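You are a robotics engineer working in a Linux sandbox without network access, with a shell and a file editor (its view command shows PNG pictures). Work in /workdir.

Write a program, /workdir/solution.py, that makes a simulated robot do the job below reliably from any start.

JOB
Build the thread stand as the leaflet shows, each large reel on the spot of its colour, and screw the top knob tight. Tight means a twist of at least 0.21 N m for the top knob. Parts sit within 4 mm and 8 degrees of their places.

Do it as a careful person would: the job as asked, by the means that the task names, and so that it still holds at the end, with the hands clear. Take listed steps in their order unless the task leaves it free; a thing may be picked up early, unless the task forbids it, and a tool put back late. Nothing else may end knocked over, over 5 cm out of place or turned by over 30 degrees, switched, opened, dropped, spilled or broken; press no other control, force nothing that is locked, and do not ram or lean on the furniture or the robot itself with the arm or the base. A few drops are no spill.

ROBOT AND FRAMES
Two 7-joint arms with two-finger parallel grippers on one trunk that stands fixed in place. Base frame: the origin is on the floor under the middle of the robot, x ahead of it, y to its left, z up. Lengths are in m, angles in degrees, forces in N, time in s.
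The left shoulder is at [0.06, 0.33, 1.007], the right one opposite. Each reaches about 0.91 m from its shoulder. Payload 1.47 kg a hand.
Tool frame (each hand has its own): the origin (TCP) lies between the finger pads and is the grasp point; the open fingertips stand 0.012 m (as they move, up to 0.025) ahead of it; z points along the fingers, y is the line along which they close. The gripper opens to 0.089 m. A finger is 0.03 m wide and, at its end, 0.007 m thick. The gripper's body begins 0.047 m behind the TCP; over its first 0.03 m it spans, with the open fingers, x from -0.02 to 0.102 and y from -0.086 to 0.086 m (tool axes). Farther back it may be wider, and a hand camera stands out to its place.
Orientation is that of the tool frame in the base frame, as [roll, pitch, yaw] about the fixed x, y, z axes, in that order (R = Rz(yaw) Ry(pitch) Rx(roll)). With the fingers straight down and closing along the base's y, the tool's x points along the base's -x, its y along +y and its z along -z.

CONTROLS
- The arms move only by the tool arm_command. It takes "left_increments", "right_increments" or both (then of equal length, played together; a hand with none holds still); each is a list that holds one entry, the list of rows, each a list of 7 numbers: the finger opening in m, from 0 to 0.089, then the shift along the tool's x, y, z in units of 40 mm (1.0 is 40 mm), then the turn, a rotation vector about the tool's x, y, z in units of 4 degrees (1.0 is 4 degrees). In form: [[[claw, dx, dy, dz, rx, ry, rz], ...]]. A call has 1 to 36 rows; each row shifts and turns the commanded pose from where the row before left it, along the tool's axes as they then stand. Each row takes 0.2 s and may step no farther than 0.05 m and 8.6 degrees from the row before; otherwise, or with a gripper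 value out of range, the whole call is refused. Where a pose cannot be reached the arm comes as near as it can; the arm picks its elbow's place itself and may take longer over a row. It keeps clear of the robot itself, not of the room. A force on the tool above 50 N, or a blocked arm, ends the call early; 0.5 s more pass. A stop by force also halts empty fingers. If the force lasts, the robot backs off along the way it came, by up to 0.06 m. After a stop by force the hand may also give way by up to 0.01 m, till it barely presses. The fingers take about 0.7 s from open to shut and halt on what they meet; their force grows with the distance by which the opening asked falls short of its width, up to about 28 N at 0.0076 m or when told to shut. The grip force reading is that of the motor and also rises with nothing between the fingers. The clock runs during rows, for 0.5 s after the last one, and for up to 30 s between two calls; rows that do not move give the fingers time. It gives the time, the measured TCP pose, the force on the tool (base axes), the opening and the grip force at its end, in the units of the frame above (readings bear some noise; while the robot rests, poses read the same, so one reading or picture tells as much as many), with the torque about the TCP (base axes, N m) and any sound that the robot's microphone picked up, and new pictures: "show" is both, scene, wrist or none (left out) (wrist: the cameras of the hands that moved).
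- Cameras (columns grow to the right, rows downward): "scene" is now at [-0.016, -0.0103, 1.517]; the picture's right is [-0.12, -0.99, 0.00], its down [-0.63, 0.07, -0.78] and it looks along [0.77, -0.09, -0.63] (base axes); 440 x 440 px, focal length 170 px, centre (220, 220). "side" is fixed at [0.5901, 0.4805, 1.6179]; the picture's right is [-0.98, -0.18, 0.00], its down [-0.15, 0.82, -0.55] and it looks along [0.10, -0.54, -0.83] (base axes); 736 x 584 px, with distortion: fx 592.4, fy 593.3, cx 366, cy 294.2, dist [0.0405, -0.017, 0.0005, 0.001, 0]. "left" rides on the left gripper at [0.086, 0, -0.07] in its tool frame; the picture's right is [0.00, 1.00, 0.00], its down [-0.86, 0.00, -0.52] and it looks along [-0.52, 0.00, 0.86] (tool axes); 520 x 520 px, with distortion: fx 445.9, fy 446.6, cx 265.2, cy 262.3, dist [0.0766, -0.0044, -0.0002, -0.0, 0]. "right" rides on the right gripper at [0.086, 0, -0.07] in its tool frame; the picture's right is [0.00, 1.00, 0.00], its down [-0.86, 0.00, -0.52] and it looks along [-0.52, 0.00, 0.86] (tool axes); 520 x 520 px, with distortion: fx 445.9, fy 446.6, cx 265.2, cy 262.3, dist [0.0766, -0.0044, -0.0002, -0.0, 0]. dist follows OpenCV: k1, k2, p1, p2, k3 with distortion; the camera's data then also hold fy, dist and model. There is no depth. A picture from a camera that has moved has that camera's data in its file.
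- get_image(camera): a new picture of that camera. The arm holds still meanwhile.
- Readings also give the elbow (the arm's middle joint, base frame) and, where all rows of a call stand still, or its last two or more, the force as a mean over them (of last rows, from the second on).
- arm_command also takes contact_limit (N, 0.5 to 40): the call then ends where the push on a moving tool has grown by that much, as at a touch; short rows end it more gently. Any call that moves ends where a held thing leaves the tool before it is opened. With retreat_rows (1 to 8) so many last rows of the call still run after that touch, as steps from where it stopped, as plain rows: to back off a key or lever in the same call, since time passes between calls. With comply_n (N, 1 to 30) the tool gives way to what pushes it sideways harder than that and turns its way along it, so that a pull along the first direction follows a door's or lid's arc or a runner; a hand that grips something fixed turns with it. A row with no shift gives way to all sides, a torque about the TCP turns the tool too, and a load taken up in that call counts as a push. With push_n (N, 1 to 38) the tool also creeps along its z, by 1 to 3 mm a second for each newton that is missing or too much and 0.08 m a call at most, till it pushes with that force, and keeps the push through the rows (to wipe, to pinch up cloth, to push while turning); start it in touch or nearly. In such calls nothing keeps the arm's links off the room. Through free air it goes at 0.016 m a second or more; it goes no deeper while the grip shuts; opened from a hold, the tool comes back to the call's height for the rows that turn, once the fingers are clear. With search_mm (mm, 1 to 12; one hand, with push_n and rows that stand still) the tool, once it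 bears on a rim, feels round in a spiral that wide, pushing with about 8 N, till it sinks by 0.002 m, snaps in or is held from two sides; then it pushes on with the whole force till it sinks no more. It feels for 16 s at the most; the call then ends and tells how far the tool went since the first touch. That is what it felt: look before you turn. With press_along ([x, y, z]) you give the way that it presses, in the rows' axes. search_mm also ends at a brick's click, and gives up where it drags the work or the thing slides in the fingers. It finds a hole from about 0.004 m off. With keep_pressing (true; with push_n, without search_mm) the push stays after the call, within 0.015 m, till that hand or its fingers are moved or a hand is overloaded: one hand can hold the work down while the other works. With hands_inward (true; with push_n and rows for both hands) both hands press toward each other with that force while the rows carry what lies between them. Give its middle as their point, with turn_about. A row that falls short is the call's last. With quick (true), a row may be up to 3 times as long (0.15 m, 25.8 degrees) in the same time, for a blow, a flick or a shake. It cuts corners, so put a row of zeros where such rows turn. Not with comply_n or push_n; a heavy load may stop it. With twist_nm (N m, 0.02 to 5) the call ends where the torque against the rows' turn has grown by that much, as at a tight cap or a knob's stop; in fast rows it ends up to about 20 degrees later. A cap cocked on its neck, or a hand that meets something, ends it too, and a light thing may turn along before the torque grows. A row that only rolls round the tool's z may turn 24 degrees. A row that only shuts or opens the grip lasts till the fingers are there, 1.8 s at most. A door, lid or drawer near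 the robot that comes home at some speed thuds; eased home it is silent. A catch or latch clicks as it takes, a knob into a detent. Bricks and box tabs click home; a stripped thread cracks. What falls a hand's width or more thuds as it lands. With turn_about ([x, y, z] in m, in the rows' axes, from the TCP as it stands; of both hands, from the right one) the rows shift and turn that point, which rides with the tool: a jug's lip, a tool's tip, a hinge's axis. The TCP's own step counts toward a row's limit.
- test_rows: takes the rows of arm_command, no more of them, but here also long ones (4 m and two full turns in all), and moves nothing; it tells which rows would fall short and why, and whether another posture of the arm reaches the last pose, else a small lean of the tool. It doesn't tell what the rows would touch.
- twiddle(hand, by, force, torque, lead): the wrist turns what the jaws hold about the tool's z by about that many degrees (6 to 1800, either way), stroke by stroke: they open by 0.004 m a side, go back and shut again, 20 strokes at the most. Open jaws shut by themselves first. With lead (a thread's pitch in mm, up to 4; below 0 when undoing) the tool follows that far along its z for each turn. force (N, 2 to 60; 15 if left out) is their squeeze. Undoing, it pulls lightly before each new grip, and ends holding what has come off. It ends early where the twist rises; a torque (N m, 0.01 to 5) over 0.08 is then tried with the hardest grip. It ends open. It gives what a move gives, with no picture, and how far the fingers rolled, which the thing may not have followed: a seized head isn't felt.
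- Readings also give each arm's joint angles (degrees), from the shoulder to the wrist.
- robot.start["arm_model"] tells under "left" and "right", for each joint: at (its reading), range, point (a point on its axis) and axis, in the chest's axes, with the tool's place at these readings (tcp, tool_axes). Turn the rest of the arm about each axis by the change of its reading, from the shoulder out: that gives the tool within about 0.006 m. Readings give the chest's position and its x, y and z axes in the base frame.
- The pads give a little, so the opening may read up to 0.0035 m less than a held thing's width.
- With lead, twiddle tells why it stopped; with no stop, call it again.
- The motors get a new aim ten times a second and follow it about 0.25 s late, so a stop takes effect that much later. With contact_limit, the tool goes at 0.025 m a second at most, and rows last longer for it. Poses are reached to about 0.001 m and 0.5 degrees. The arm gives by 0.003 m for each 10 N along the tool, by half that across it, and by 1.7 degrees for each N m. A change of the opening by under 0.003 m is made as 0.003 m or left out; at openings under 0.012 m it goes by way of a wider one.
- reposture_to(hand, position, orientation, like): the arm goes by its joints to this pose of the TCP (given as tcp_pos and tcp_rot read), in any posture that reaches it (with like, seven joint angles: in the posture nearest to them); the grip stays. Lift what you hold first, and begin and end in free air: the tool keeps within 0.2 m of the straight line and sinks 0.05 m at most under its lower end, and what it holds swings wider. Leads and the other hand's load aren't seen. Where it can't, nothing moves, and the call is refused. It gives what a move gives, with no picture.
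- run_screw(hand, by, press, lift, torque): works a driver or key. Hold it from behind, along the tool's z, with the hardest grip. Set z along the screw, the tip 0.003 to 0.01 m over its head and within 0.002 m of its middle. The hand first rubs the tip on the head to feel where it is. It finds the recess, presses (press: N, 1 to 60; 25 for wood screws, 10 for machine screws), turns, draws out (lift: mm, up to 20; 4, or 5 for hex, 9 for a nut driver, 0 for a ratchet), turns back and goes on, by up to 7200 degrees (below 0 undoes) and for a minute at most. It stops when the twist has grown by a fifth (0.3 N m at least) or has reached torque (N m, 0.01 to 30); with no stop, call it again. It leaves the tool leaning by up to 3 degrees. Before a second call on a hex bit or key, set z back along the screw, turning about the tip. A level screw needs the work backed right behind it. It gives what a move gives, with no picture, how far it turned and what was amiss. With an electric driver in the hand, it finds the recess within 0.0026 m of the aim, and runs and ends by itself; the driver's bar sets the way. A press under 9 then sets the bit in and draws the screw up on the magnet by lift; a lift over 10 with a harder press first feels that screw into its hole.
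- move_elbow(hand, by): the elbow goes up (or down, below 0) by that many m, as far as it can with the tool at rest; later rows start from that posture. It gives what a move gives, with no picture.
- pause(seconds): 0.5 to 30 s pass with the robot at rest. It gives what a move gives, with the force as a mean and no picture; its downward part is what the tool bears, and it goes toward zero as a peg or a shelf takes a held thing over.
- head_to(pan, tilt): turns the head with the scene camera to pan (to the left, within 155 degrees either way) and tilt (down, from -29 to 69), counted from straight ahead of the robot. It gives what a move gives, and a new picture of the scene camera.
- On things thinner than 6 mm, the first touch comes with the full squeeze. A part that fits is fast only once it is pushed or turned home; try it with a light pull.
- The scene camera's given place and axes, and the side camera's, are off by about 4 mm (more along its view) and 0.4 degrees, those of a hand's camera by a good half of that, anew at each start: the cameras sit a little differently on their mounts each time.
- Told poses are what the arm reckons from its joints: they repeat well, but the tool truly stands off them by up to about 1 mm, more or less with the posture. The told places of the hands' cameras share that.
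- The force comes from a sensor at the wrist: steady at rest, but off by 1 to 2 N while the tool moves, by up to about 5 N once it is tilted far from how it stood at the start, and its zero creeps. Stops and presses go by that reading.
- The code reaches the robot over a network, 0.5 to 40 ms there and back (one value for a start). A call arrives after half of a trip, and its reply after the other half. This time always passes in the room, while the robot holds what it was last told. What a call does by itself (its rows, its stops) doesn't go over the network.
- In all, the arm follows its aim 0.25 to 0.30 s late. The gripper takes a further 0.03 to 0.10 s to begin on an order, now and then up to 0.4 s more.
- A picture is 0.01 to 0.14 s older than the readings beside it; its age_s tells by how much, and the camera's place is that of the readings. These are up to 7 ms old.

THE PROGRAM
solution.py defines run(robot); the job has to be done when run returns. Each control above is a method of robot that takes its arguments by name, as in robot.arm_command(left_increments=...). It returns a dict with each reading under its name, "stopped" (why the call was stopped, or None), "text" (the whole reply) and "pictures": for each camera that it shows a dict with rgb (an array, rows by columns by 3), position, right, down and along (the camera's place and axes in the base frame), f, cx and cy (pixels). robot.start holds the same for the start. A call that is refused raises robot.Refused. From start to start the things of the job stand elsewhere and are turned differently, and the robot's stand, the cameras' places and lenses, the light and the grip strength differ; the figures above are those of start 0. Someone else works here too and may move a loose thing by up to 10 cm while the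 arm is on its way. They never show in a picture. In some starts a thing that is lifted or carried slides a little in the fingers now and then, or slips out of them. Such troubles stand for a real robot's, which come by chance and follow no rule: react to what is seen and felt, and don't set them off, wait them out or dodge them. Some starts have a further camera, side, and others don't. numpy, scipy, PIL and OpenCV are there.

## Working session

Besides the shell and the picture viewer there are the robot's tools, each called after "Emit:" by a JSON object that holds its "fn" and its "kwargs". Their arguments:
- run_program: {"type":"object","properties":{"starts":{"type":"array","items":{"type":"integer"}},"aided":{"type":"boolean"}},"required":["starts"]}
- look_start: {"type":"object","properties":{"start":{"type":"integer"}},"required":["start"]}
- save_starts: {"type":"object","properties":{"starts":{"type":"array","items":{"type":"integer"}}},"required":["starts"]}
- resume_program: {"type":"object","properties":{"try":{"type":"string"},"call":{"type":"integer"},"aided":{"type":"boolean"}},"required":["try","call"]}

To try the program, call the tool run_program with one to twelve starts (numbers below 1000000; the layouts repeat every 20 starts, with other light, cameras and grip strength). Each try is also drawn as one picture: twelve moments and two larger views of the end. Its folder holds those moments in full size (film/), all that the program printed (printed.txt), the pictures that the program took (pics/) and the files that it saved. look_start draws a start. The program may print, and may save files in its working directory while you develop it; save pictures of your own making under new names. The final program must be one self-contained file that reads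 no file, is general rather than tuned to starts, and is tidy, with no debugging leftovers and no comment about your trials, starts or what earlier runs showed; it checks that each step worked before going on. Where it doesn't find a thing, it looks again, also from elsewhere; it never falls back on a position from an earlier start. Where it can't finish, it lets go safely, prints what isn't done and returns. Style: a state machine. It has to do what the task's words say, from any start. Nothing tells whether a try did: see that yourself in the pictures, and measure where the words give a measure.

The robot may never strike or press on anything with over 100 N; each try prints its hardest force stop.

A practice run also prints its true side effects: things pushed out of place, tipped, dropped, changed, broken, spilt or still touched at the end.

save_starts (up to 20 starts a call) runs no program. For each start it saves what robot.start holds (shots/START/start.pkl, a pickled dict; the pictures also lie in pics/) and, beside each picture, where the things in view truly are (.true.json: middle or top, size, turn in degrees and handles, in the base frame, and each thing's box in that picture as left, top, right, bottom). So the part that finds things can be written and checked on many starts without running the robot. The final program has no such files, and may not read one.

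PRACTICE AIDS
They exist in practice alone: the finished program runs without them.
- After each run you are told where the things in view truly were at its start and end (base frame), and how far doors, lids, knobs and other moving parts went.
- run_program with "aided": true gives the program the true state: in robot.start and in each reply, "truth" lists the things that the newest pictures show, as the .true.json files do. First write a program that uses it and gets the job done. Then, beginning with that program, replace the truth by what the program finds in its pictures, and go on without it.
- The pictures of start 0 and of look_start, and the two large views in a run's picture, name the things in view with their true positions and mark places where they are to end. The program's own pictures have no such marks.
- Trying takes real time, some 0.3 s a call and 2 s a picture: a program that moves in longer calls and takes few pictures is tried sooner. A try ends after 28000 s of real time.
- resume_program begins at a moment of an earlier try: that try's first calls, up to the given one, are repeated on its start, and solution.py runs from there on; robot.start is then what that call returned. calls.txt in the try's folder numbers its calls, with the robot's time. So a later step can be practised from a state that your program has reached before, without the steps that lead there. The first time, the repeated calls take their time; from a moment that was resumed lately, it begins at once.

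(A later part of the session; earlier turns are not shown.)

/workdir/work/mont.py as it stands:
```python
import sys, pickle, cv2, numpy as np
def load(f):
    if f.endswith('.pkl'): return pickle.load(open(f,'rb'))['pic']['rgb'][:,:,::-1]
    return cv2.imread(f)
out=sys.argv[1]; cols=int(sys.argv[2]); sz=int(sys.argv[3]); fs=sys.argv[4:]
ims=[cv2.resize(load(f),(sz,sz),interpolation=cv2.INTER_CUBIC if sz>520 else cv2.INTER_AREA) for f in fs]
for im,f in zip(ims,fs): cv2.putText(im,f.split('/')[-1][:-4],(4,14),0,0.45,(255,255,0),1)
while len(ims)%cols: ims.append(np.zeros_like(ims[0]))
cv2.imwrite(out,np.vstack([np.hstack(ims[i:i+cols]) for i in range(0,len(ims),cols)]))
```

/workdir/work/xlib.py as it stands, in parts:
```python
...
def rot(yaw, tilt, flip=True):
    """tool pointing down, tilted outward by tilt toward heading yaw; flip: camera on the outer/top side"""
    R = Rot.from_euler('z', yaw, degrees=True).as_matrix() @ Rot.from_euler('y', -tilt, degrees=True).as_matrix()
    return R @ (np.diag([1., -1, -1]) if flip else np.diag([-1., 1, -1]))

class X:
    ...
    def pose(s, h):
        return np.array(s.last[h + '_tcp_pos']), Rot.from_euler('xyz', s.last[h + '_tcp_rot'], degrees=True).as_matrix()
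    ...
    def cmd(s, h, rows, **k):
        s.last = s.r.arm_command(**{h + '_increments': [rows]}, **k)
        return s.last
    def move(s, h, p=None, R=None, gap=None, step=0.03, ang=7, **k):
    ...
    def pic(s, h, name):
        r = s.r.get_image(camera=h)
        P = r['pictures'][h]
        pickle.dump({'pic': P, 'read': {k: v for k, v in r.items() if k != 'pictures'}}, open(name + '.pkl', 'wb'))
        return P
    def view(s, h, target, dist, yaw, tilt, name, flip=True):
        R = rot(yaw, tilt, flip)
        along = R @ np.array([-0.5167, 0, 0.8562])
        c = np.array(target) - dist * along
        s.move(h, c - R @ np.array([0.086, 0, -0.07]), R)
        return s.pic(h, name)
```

View /workdir/work/a.png

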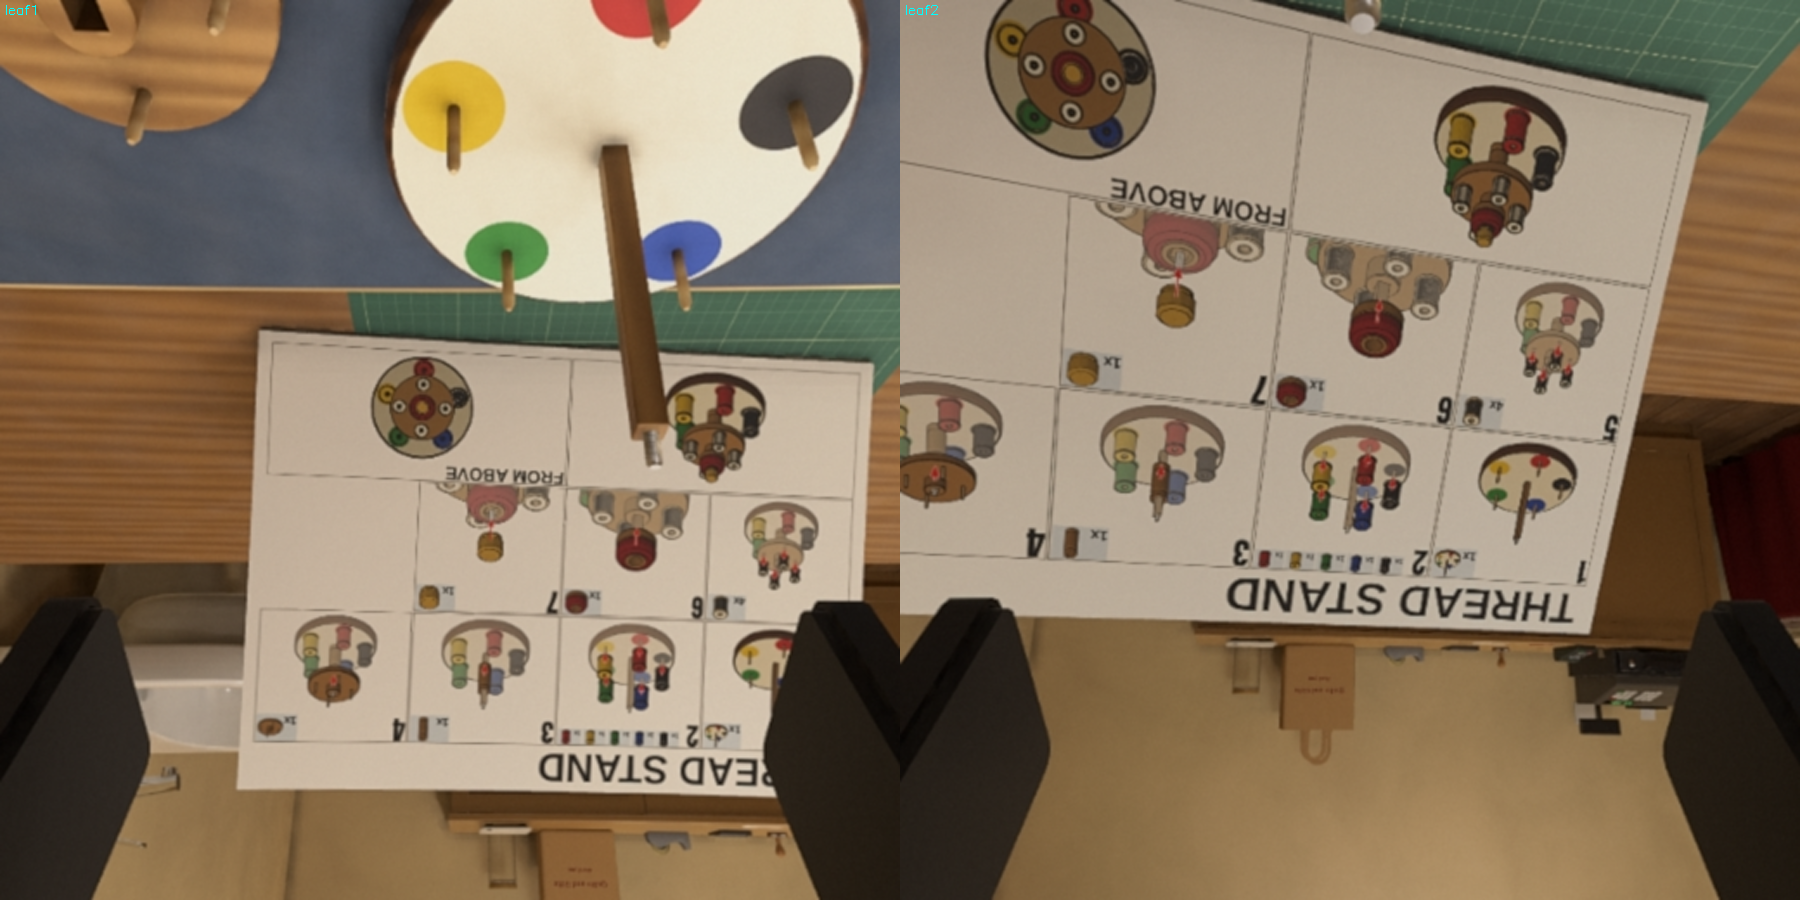

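View /workdir/work/b.png

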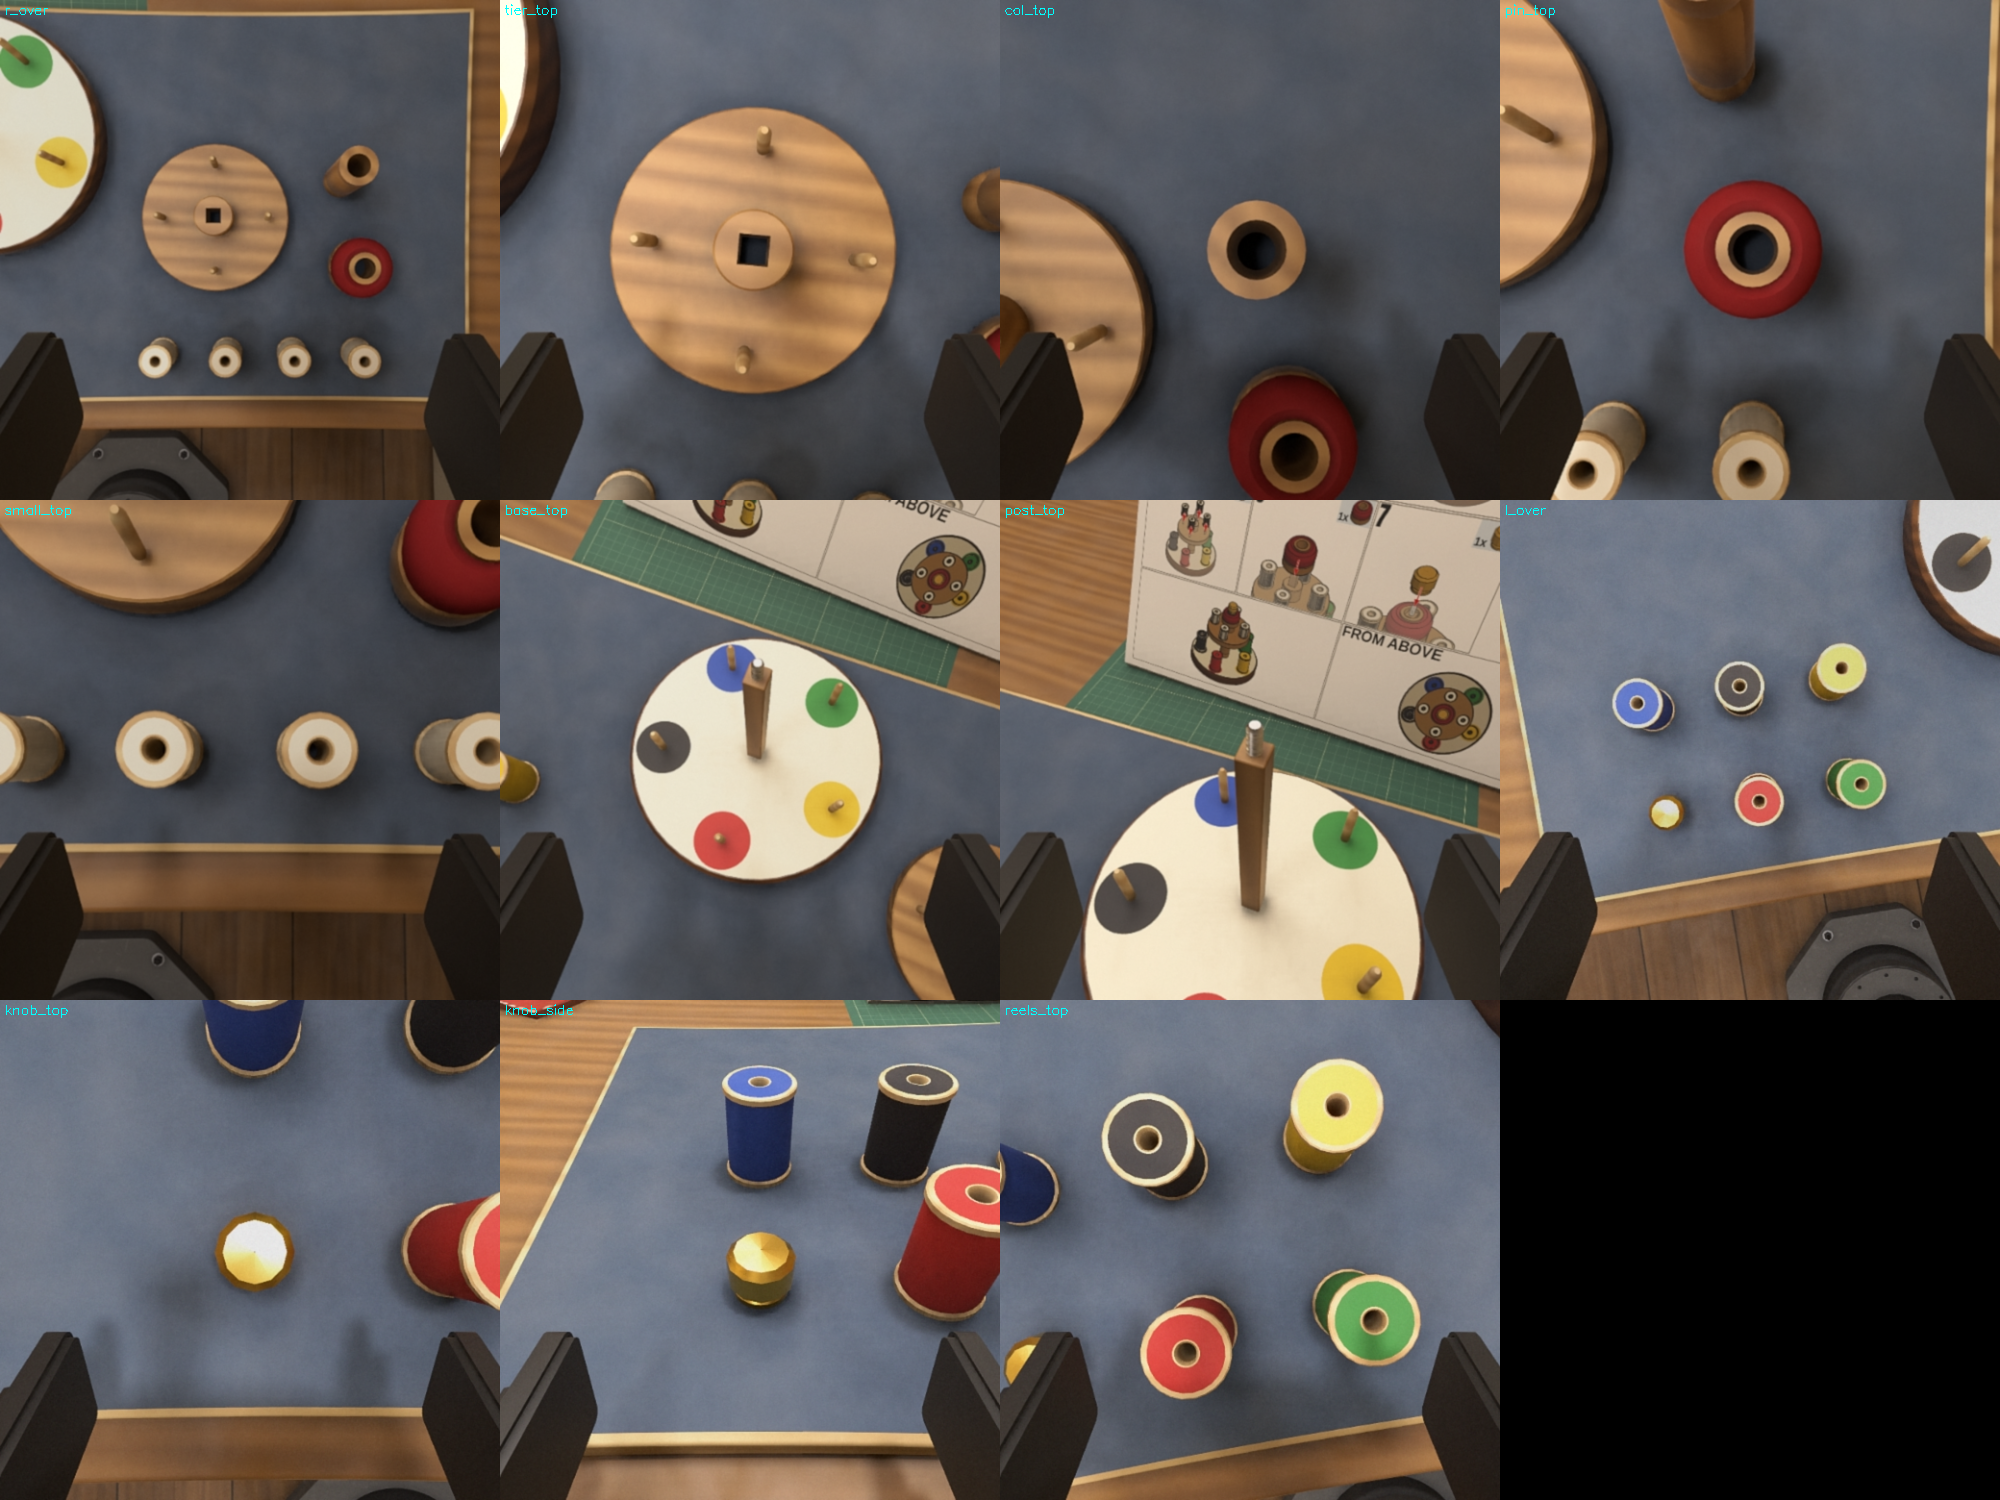

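```bash
cd /workdir; cat > work/e2.py <<'EOF'
def run(robot):
    x = X(robot)
    for h in ('left', 'right'):
        y = 0.3 if h == 'left' else -0.3
        x.last = robot.reposture_to(hand=h, position=[0.55, y, 1.05], orientation=list(Rot.from_matrix(rot(0, 30)).as_euler('xyz', degrees=True)), like=[0, 0, 0, 100, 0, 50, 0])
    x.move('right', [0.55, -0.3, 0.95], rot(0, 80))
    x.view('right', [0.70, -0.32, 0.78], 0.27, 0, 90, 'r_side')
    x.move('right', [0.55, -0.3, 0.95], rot(0, 80))
    x.move('right', [0.6, -0.12, 0.95], rot(20, 80))
    x.view('right', [0.8, -0.05, 0.85], 0.27, 20, 90, 'base_side')
    x.view('right', [0.8, -0.05, 0.92], 0.14, 20, 90, 'stud_side')
    x.move('right', [0.6, -0.12, 0.95], rot(20, 80))
    # repeated null moves: does the pose creep?
    for i in range(3):
        x.cmd('right', [[0.089, 0, 0, 0, 0, 0, 0]]); print(x.last['right_tcp_pos'], x.last['right_tcp_rot'])
    x.move('right', [0.72, -0.05, 0.86], rot(0, 60), gap=0.05)
    x.move('right', [0.8, -0.05, 0.83], rot(0, 60), step=0.01)
    x.pic('right', 'g0')
    x.move('right', gap=0.0); x.move('right')
    x.pic('right', 'g1')
    for i in range(4):
        p, R = x.pose('right')
        x.move('right', p + [-0.02, 0, 0], step=0.005, contact_limit=15)
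    x.pic('right', 'g2')
    x.move('right', gap=0.05)
    p, R = x.pose('right')
    x.move('right', p + [-0.1, 0, 0.1])
    x.pic('right', 'g3')
    x.move('left', [0.5, 0.3, 0.9], rot(0, 90))
    x.view('left', [0.65, 0.24, 0.77], 0.2, 0, 85, 'l_side')
    robot.get_image(camera='side')
EOF
cat work/xlib.py work/e2.py > solution.py
```

```text
(no output)
```

Emit:
{"fn": "run_program", "kwargs": {"starts": [0]}}

```text
start 0: the program ran to its end; ended at 44 s after 33 calls; force stops 0; side effects: none; picture: runs/004_start0/film.png
truly, at the start (base frame, m): red cotton reel middle [0.625, 0.205, 0.774], turned -90.0 degrees; yellow cotton reel middle [0.71, 0.13, 0.774], turned -90.0 degrees; green cotton reel middle [0.625, 0.13, 0.774], turned -90.0 degrees; blue cotton reel middle [0.71, 0.28, 0.774], turned -90.0 degrees; black cotton reel middle [0.71, 0.205, 0.774], turned -90.0 degrees; turned column middle [0.765, -0.37, 0.786], turned -90.0 degrees; upper tier middle [0.73, -0.255, 0.772], turned -90.0 degrees; small cream reel middle [0.605, -0.205, 0.766], turned -90.0 degrees; small cream reel middle [0.605, -0.265, 0.766], turned -90.0 degrees; small cream reel middle [0.605, -0.325, 0.766], turned -90.0 degrees; small cream reel middle [0.605, -0.385, 0.766], turned -90.0 degrees; red pincushion middle [0.685, -0.385, 0.767], turned -90.0 degrees; top knob middle [0.625, 0.28, 0.76], turned -90.0 degrees
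truly, at the end (base frame, m): red cotton reel middle [0.625, 0.205, 0.774], turned -90.0 degrees; yellow cotton reel middle [0.71, 0.13, 0.774], turned -90.0 degrees; green cotton reel middle [0.625, 0.13, 0.774], turned -90.0 degrees; blue cotton reel middle [0.71, 0.28, 0.774], turned -90.0 degrees; black cotton reel middle [0.71, 0.205, 0.774], turned -90.0 degrees; turned column middle [0.765, -0.37, 0.786], turned -90.0 degrees; upper tier middle [0.73, -0.255, 0.772], turned -90.0 degrees; small cream reel middle [0.605, -0.205, 0.766], turned -90.0 degrees; small cream reel middle [0.605, -0.265, 0.766], turned -90.0 degrees; small cream reel middle [0.605, -0.325, 0.766], turned -90.0 degrees; small cream reel middle [0.605, -0.385, 0.766], turned -90.0 degrees; red pincushion middle [0.685, -0.385, 0.767], turned -90.0 degrees; top knob middle [0.625, 0.28, 0.76], turned -90.0 degrees; thread stand base middle [0.726, -0.053, 0.842], turned -90.0 degrees; blue felt board middle [0.74, -0.05, 0.744], turned -90.0 degrees
.6] deg 0.34 F [0.0, 0.7, -0.6] T [0.01, -0.07, -0.09] gap 0.0888 0.1 q [-99.3, -60.5, 108.6, 140.9, -5.6, -70.4, 57.7] None
[0.6001, -0.1186, 0.9506] [-178.5, -80.0, 18.2]
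[0.6001, -0.1186, 0.9505] [-178.5, -80.0, 18.3]
[0.6001, -0.1186, 0.9506] [-178.5, -80.0, 18.3]
move right t 25.8 [ 0.72 -0.05  0.86] err mm [ 0.5 -0.6 -0.5] deg 0.2 F [-0.1, 0.3, -0.1] T [-0.03, -0.02, -0.02] gap 0.05 0.0 q [-108.4, -60.1, 122.0, 107.2, -9.3, -16.6, 64.4] None
move right t 28.3 [ 0.8  -0.05  0.83] err mm [-0.2  1.   0.2] deg 0.2 F [0.1, 0.3, -0.3] T [-0.02, -0.01, 0.01] gap 0.05 0.0 q [-125.2, -68.1, 130.6, 84.6, -10.7, -11.0, 63.1] None
move right t 29.4 [ 0.7998 -0.049   0.8302] err mm [ 0.4 -0.5  0.3] deg 0.16 F [0.0, 0.8, -0.3] T [0.09, -0.07, -0.11] gap 0.0116 27.6 q [-125.4, -68.0, 130.7, 84.6, -10.8, -11.0, 63.0] None
move right t 30.2 [ 0.8002 -0.0495  0.8305] err mm [0. 0. 0.] deg 0.14 F [0.1, 0.8, -0.3] T [0.15, 0.0, -0.04] gap 0.0116 27.9 q [-125.4, -68.0, 130.8, 84.6, -10.8, -11.1, 63.0] None
move right t 31.8 [ 0.7802 -0.0495  0.8305] err mm [ 2.3 -2.6 -0.7] deg 0.22 F [5.4, -0.1, -0.5] T [0.13, -0.16, -0.07] gap 0.012 28.0 q [-121.4, -67.3, 128.3, 90.2, -9.5, -13.5, 63.7] None
move right t 33.3 [ 0.7625 -0.0521  0.8298] err mm [-0.8  0.2 -0.8] deg 0.1 F [5.3, 0.1, -0.5] T [0.02, -0.12, -0.15] gap 0.012 28.0 q [-117.1, -66.4, 126.2, 96.0, -8.2, -15.5, 64.2] None
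move right t 34.9 [ 0.7417 -0.0519  0.829 ] err mm [ 0.4 -0.1 -0.5] deg 0.2 F [4.8, -0.1, -0.3] T [0.09, -0.14, -0.14] gap 0.012 27.7 q [-113.4, -65.5, 124.8, 101.1, -7.4, -17.2, 64.5] None
move right t 36.4 [ 0.7221 -0.052   0.8285] err mm [-0.6  0.1 -0.4] deg 0.14 F [4.5, -0.6, -0.3] T [0.09, -0.08, -0.11] gap 0.012 27.8 q [-109.4, -64.8, 123.2, 106.0, -6.2, -18.8, 64.7] None
move right t 38.0 [ 0.7215 -0.0519  0.8281] err mm [-0.5  0.   0.1] deg 0.1 F [0.1, 0.4, -0.2] T [-0.04, -0.01, -0.05] gap 0.0496 0.0 q [-109.4, -64.7, 123.2, 106.1, -6.2, -18.8, 64.7] None
move right t 39.6 [ 0.621  -0.0519  0.9282] err mm [-2.   2.   1.6] deg 0.05 F [0.5, 0.0, -0.4] T [0.0, -0.01, 0.0] gap 0.0496 0.1 q [-82.9, -47.2, 107.1, 129.4, -6.9, -14.8, 59.3] None
move left t 42.4 [0.5 0.3 0.9] err mm [-0.5  0.2 -0.7] deg 0.42 F [0.6, -0.5, 0.9] T [0.05, 0.09, 0.1] gap 0.0888 0.0 q [-112.1, -73.8, 127.5, 160.1, 28.8, -93.6, 62.8] None
move left t 43.9 [0.5507 0.24   0.7961] err mm [ 0.5 -0.5  0.1] deg 0.55 F [0.3, -0.7, 0.7] T [0.05, 0.08, 0.13] gap 0.0888 0.1 q [-105.0, -86.8, 135.3, 141.8, 39.5, -75.0, 61.0] None
```

```bash
cd /workdir; R=runs/004_start0; python3 work/mont.py work/b.png 3 660 $R/{r_side,base_side,stud_side,g0,g1,l_side}.pkl; ls $R/pics $R/film
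```

```text
runs/004_start0/film:
00_0s.png
01_8s.png
02_8s.png
03_14s.png
04_19s.png
05_26s.png
06_26s.png
07_32s.png
08_38s.png
09_44s.png
10_44s.png
11_44s.png

runs/004_start0/pics:
000_left.json
000_left.png
000_right.json
000_right.png
000_scene.json
000_scene.png
000_side.json
000_side.png
006_right.json
006_right.png
011_right.json
011_right.png
014_right.json
014_right.png
022_right.json
022_right.png
025_right.json
025_right.png
031_right.json
031_right.png
035_right.json
035_right.png
039_left.json
039_left.png
040_side.json
040_side.png
```

View /workdir/work/b.png

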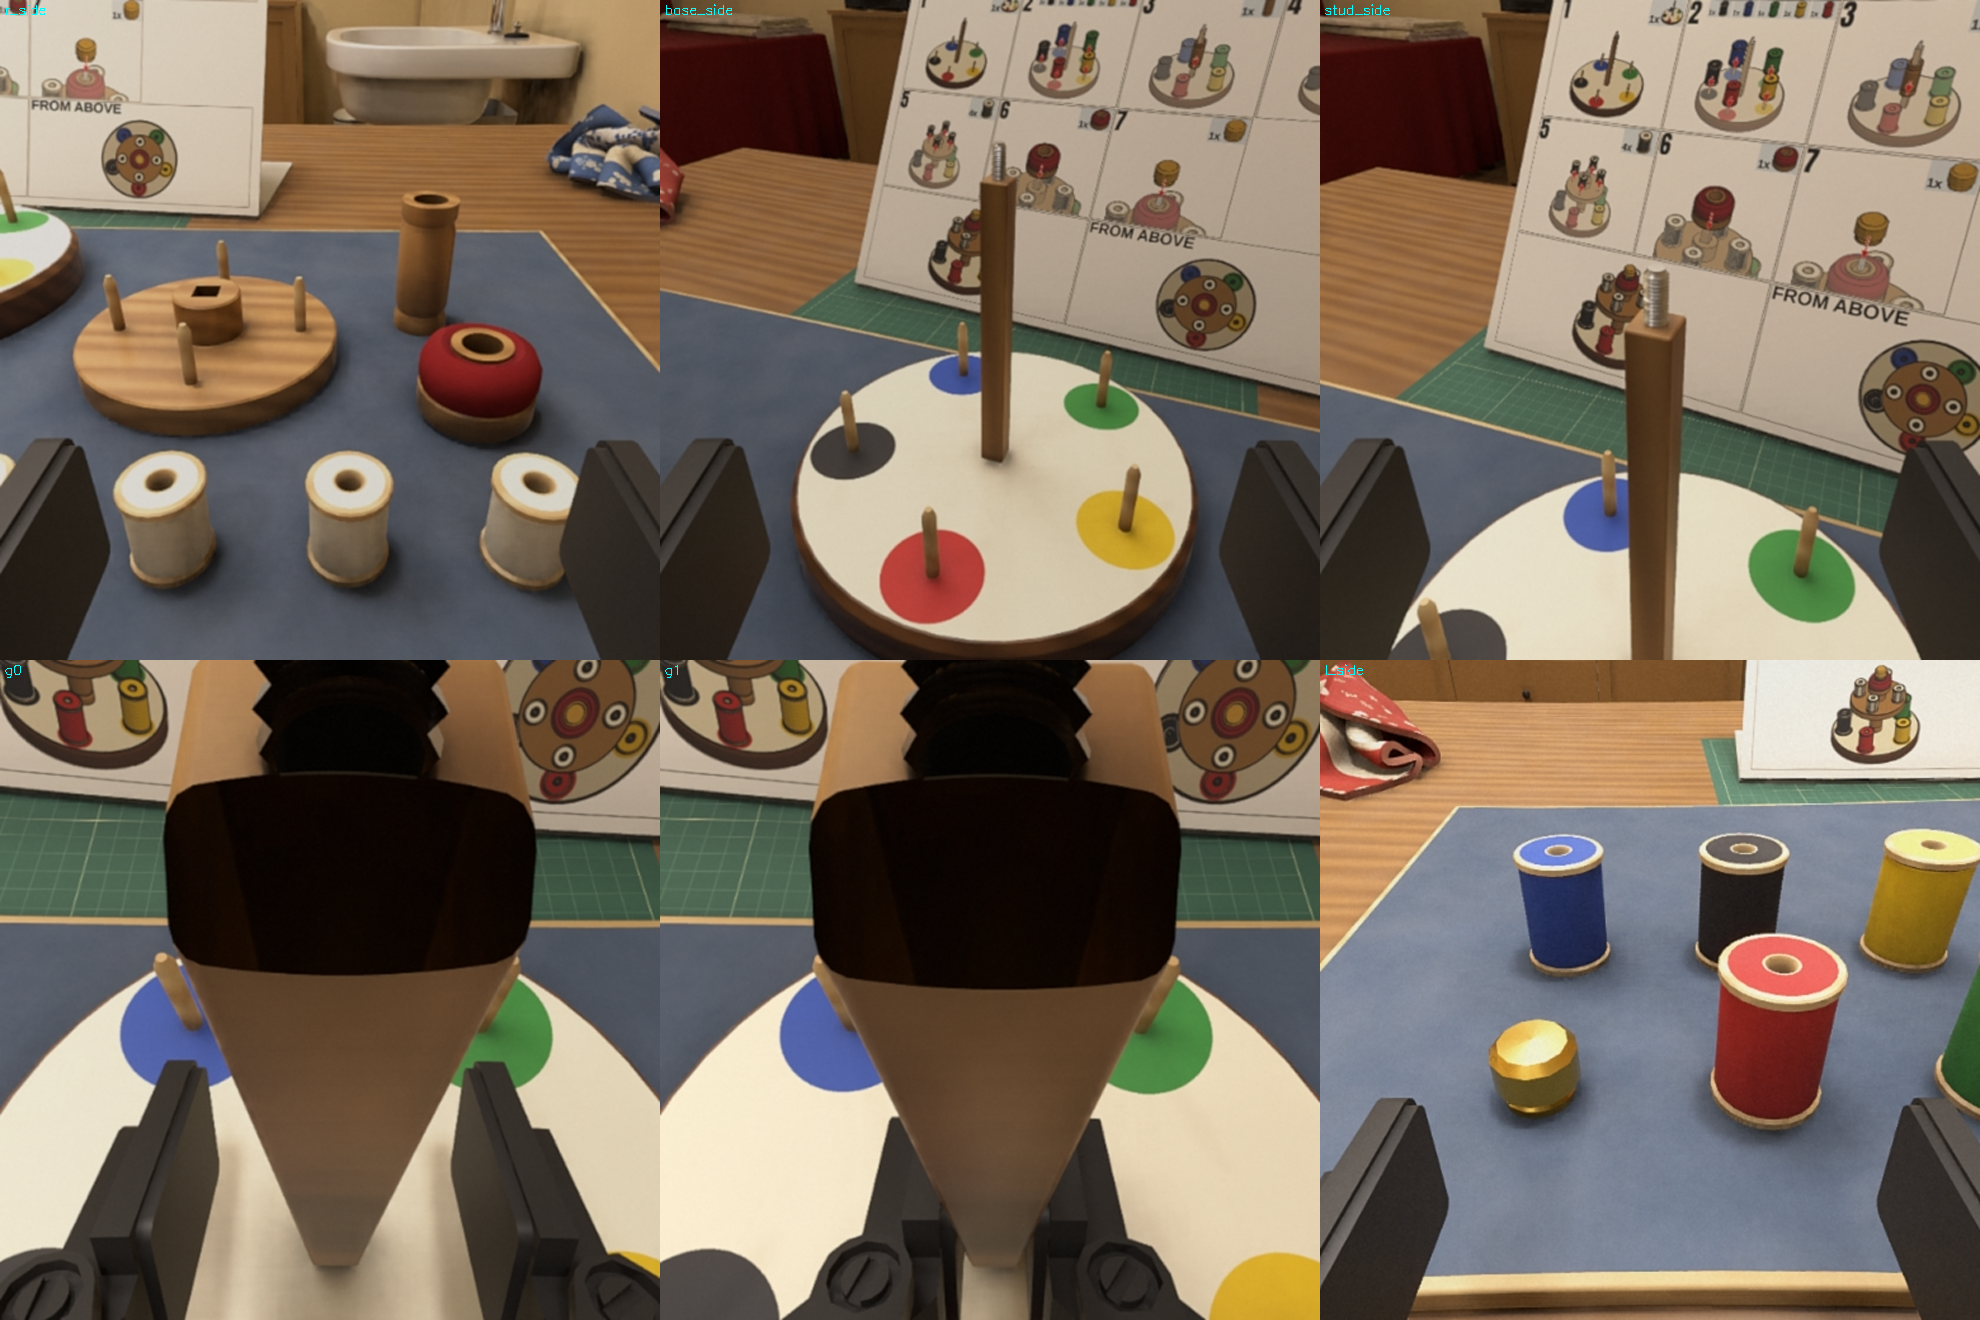

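View /workdir/runs/004_start0/film.png

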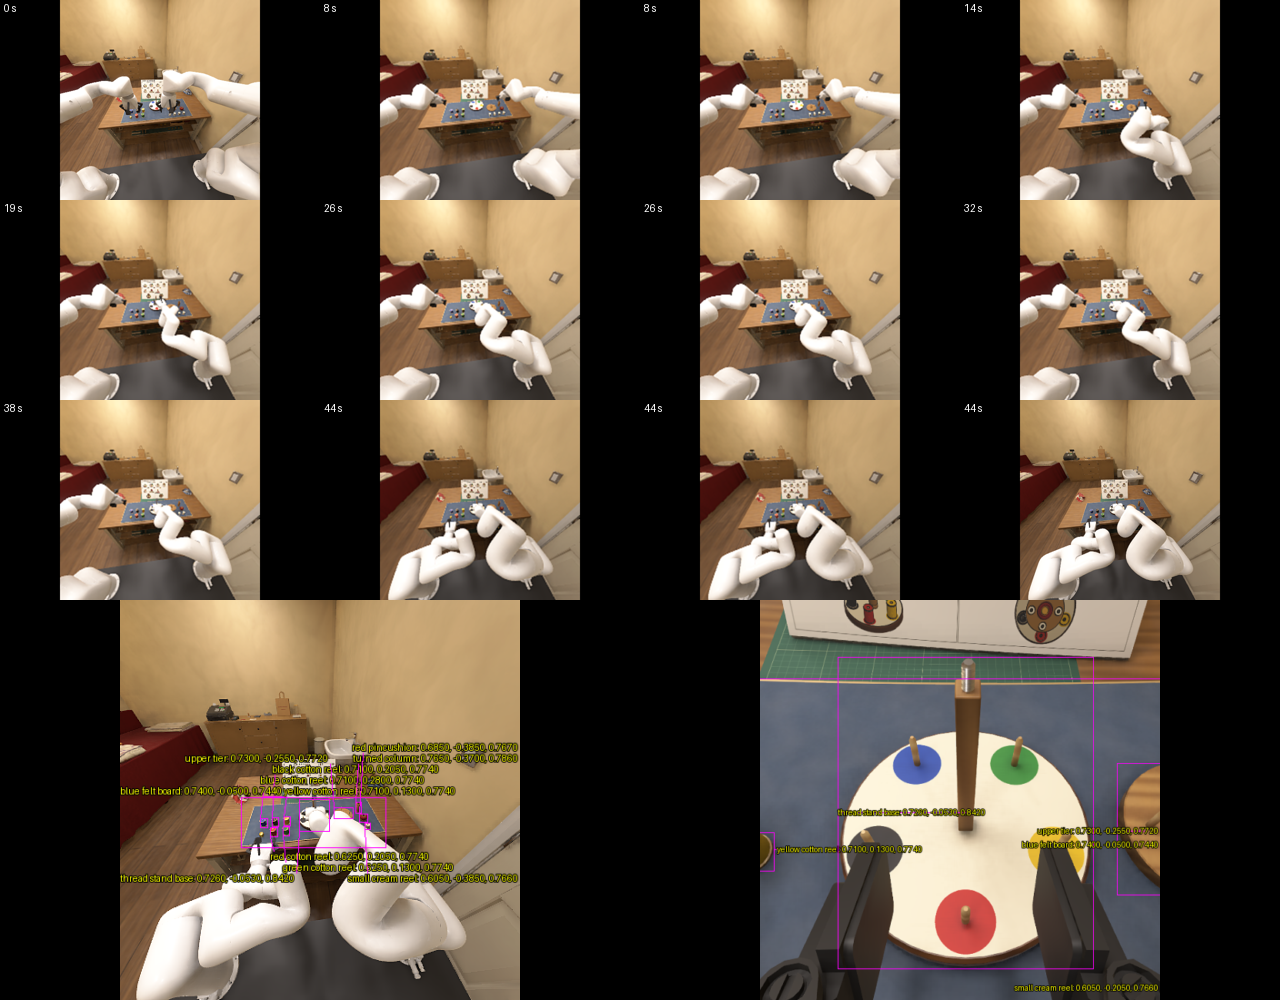

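```bash
cd /workdir; cat > work/cam.py <<'EOF'
import numpy as np, cv2, pickle
class Cam:
    def __init__(s,P):
        s.rgb=np.asarray(P['rgb']); s.p=np.array(P['position'],float)
        M=np.array([P['right'],P['down'],P['along']],float); u,_,v=np.linalg.svd(M); s.R=u@v
        s.f=np.array([P['f'],P.get('fy',P['f'])]); s.c=np.array([P['cx'],P['cy']]); s.d=np.array(P.get('dist',[0]*5),float)
    def proj(s,X):
        q=(np.asarray(X,float)-s.p)@s.R.T; n=q[...,:2]/q[...,2:]; r2=(n**2).sum(-1,keepdims=True)
        return n*(1+s.d[0]*r2+s.d[1]*r2*r2)*s.f+s.c
    def ray(s,uv):
        m=(np.asarray(uv,float)-s.c)/s.f; n=m.copy()
        for _ in range(6):
            r2=(n**2).sum(-1,keepdims=True); n=m/(1+s.d[0]*r2+s.d[1]*r2*r2)
        d=np.concatenate([n,np.ones_like(n[...,:1])],-1)@s.R
        return d/np.linalg.norm(d,axis=-1,keepdims=True)
def load(f): return Cam(pickle.load(open(f,'rb'))['pic'])
def rect(c,o,ex,ey,xr,yr,ppm,grid=5):
    xs=np.arange(xr[0],xr[1],1/ppm); ys=np.arange(yr[1],yr[0],-1/ppm)
    X=np.array(o)+xs[None,:,None]*1e-3*np.array(ex)+ys[:,None,None]*1e-3*np.array(ey)
    uv=c.proj(X).astype(np.float32)
    im=cv2.remap(c.rgb[:,:,::-1],uv[...,0],uv[...,1],cv2.INTER_CUBIC); ov=im.copy()
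    for g in range(int(np.ceil(xr[0]/grid))*grid,xr[1],grid):
        u=int(round((g-xr[0])*ppm)); cv2.line(ov,(u,0),(u,im.shape[0]),(255,255,0),1)
    for g in range(int(np.ceil(yr[0]/grid))*grid,yr[1],grid):
        v=int(round((yr[1]-g)*ppm)); cv2.line(ov,(0,v),(im.shape[1],v),(255,255,0),1)
    im=cv2.addWeighted(im,0.7,ov,0.3,0)
    for g in range(int(np.ceil(xr[0]/grid/2))*grid*2,xr[1],grid*2): cv2.putText(im,str(g),(int((g-xr[0])*ppm)-8,10),0,0.35,(255,255,255),1)
    for g in range(int(np.ceil(yr[0]/grid/2))*grid*2,yr[1],grid*2): cv2.putText(im,str(g),(0,int((yr[1]-g)*ppm)+3),0,0.35,(255,255,255),1)
    return im
def side(c,o,xr,yr,ppm,grid=5):
    d=np.array(o)-c.p; ex=np.array([d[1],-d[0],0]); ex/=np.linalg.norm(ex)
    return rect(c,o,ex,[0,0,1],xr,yr,ppm,grid)
def top(c,o,r,ppm,grid=5): return rect(c,o,[0,-1,0],[1,0,0],(-r,r),(-r,r),ppm,grid)
def hcat(ims):
    h=max(i.shape[0] for i in ims); return np.hstack([np.pad(i,((0,h-i.shape[0]),(0,4),(0,0))) for i in ims])
def vcat(ims):
    w=max(i.shape[1] for i in ims); return np.vstack([np.pad(i,((0,4),(0,w-i.shape[1]),(0,0))) for i in ims])
EOF
cat > work/m1.py <<'EOF'
import sys; sys.path.insert(0,'work')
from cam import *
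A='runs/003_start0/';B='runs/004_start0/'
rs=load(B+'r_side.pkl'); ls=load(B+'l_side.pkl'); bs=load(B+'base_side.pkl'); ss=load(B+'stud_side.pkl')
r1=hcat([side(rs,[0.765,-0.37,0.749],(-22,22),(-12,88),7), side(rs,[0.685,-0.385,0.749],(-32,32),(-28,60),7), side(rs,[0.73,-0.255,0.749],(-70,70),(-30,60),7)])
r2=hcat([side(ls,[0.71,0.205,0.749],(-22,22),(-12,65),8),side(ls,[0.625,0.28,0.749],(-20,20),(-12,40),12),side(rs,[0.605,-0.325,0.749],(-22,22),(-25,55),8),side(ss,[0.8,-0.05,0.749],(-15,15),(155,195),14),side(bs,[0.8-0.0235,-0.05-0.0725,0.749],(-25,25),(0,70),8)])
cv2.imwrite('work/a.png',vcat([r1,r2]))
EOF
python3 work/m1.py
```

```text
(no output)
```

View /workdir/work/a.png

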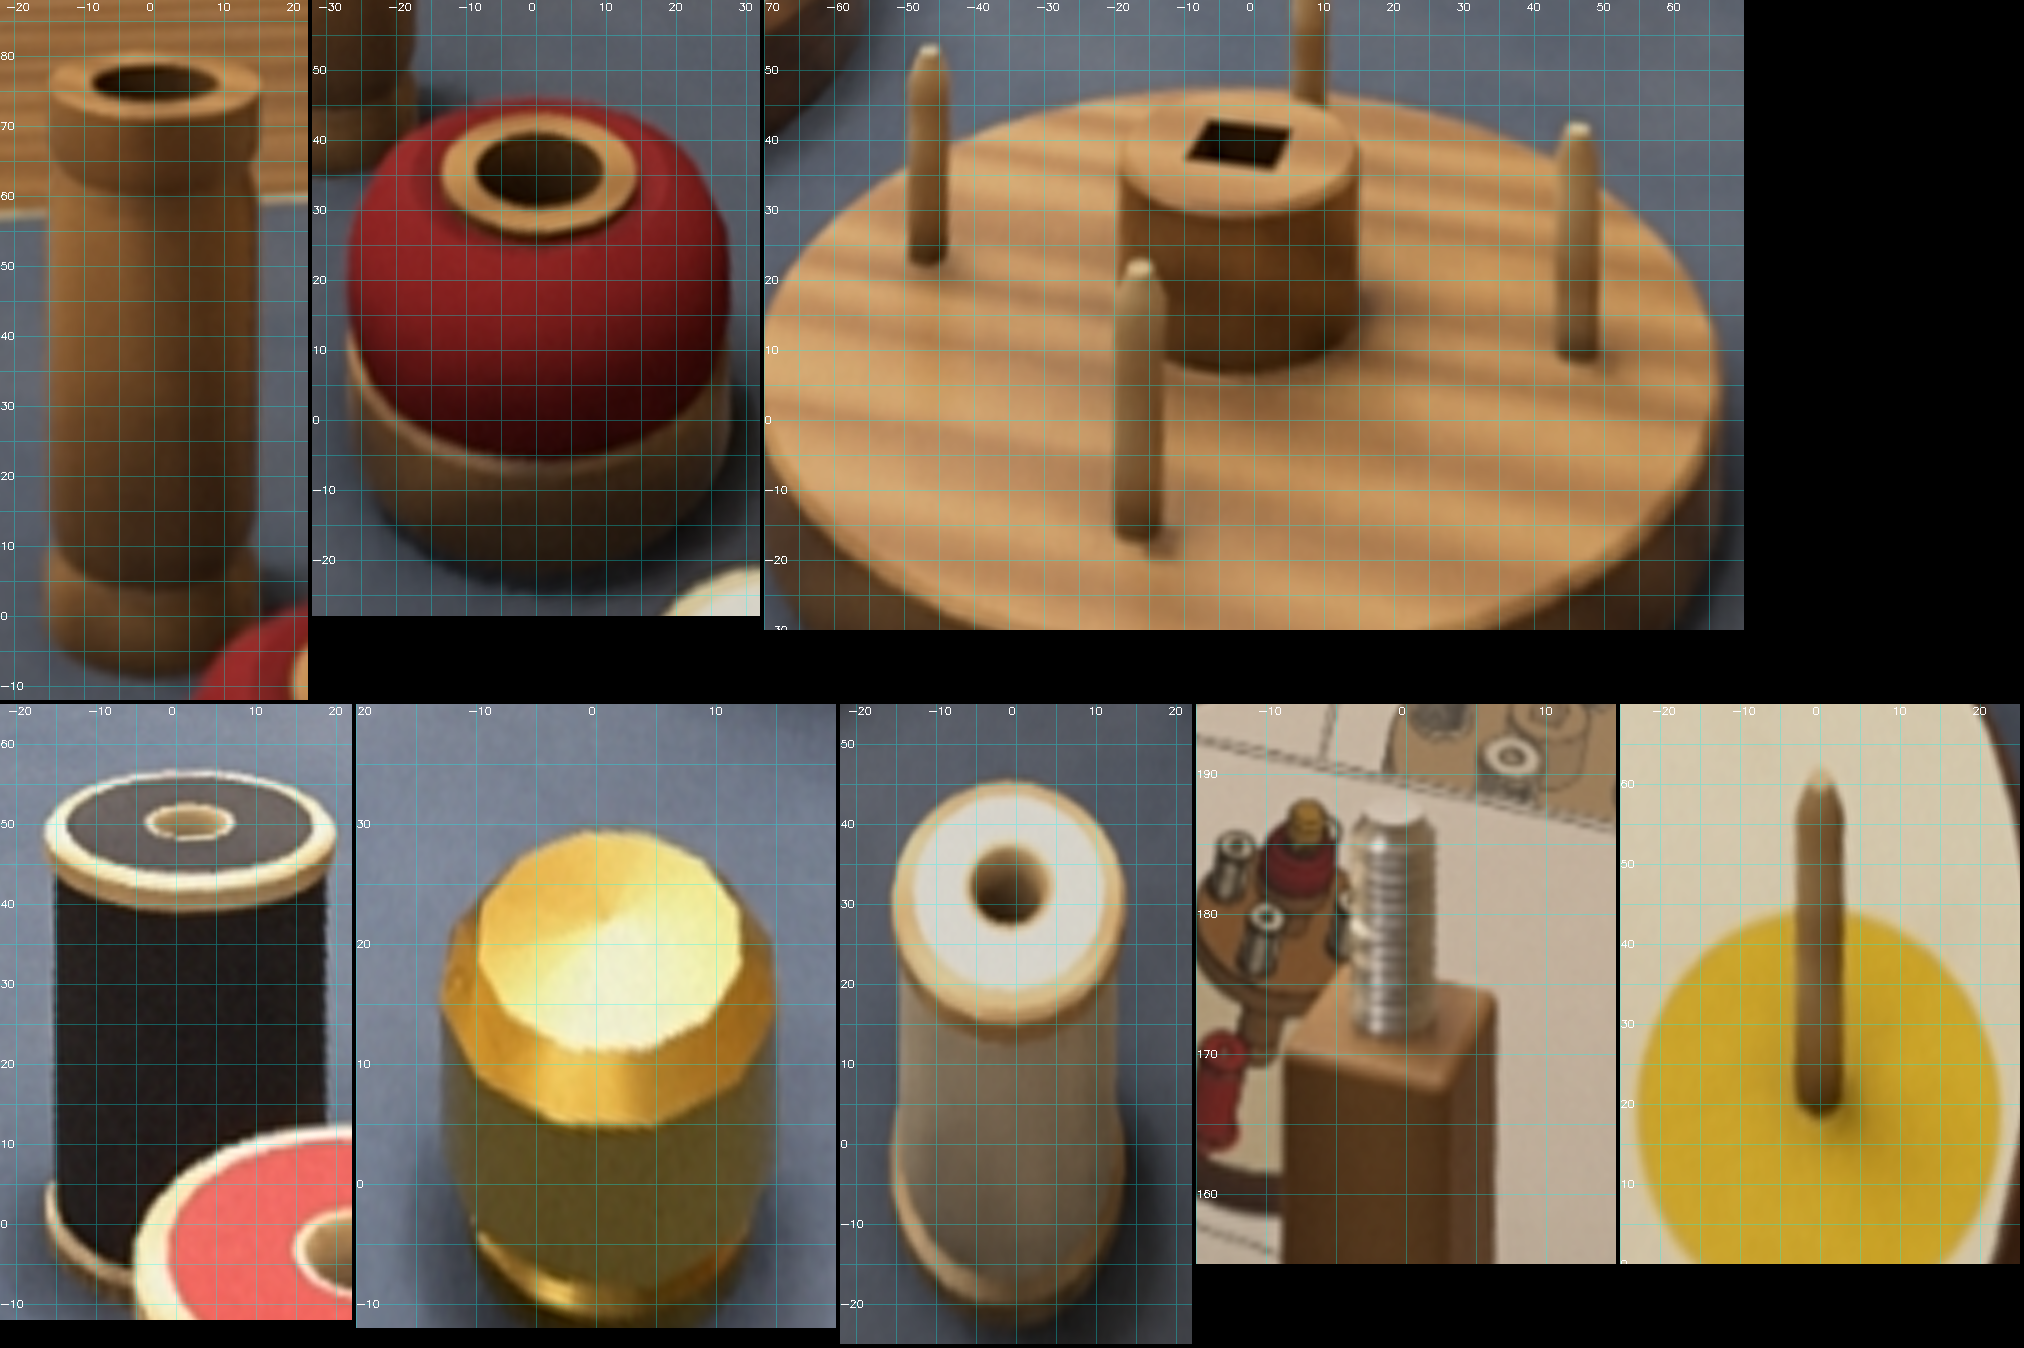

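```bash
cd /workdir; cat > work/m2.py <<'EOF'
import sys; sys.path.insert(0,'work')
from cam import *
A='runs/003_start0/';B='runs/004_start0/'
r1=hcat([top(load(A+'col_top.pkl'),[0.765,-0.37,0.824],20,10),top(load(A+'pin_top.pkl'),[0.685,-0.385,0.785],20,10),top(load(A+'tier_top.pkl'),[0.73,-0.255,0.787],20,10),top(load(A+'small_top.pkl'),[0.605,-0.325,0.783],20,10),top(load(A+'reels_top.pkl'),[0.71,0.205,0.799],20,10)])
r2=hcat([top(load(A+'tier_top.pkl'),[0.73,-0.255,0.765],70,5),top(load(A+'base_top.pkl'),[0.8,-0.05,0.771],110,3.5,10),top(load(A+'knob_top.pkl'),[0.625,0.28,0.767],20,10)])
cv2.imwrite('work/a.png',vcat([r1,r2]))
EOF
python3 work/m2.py
```

```text
(no output)
```

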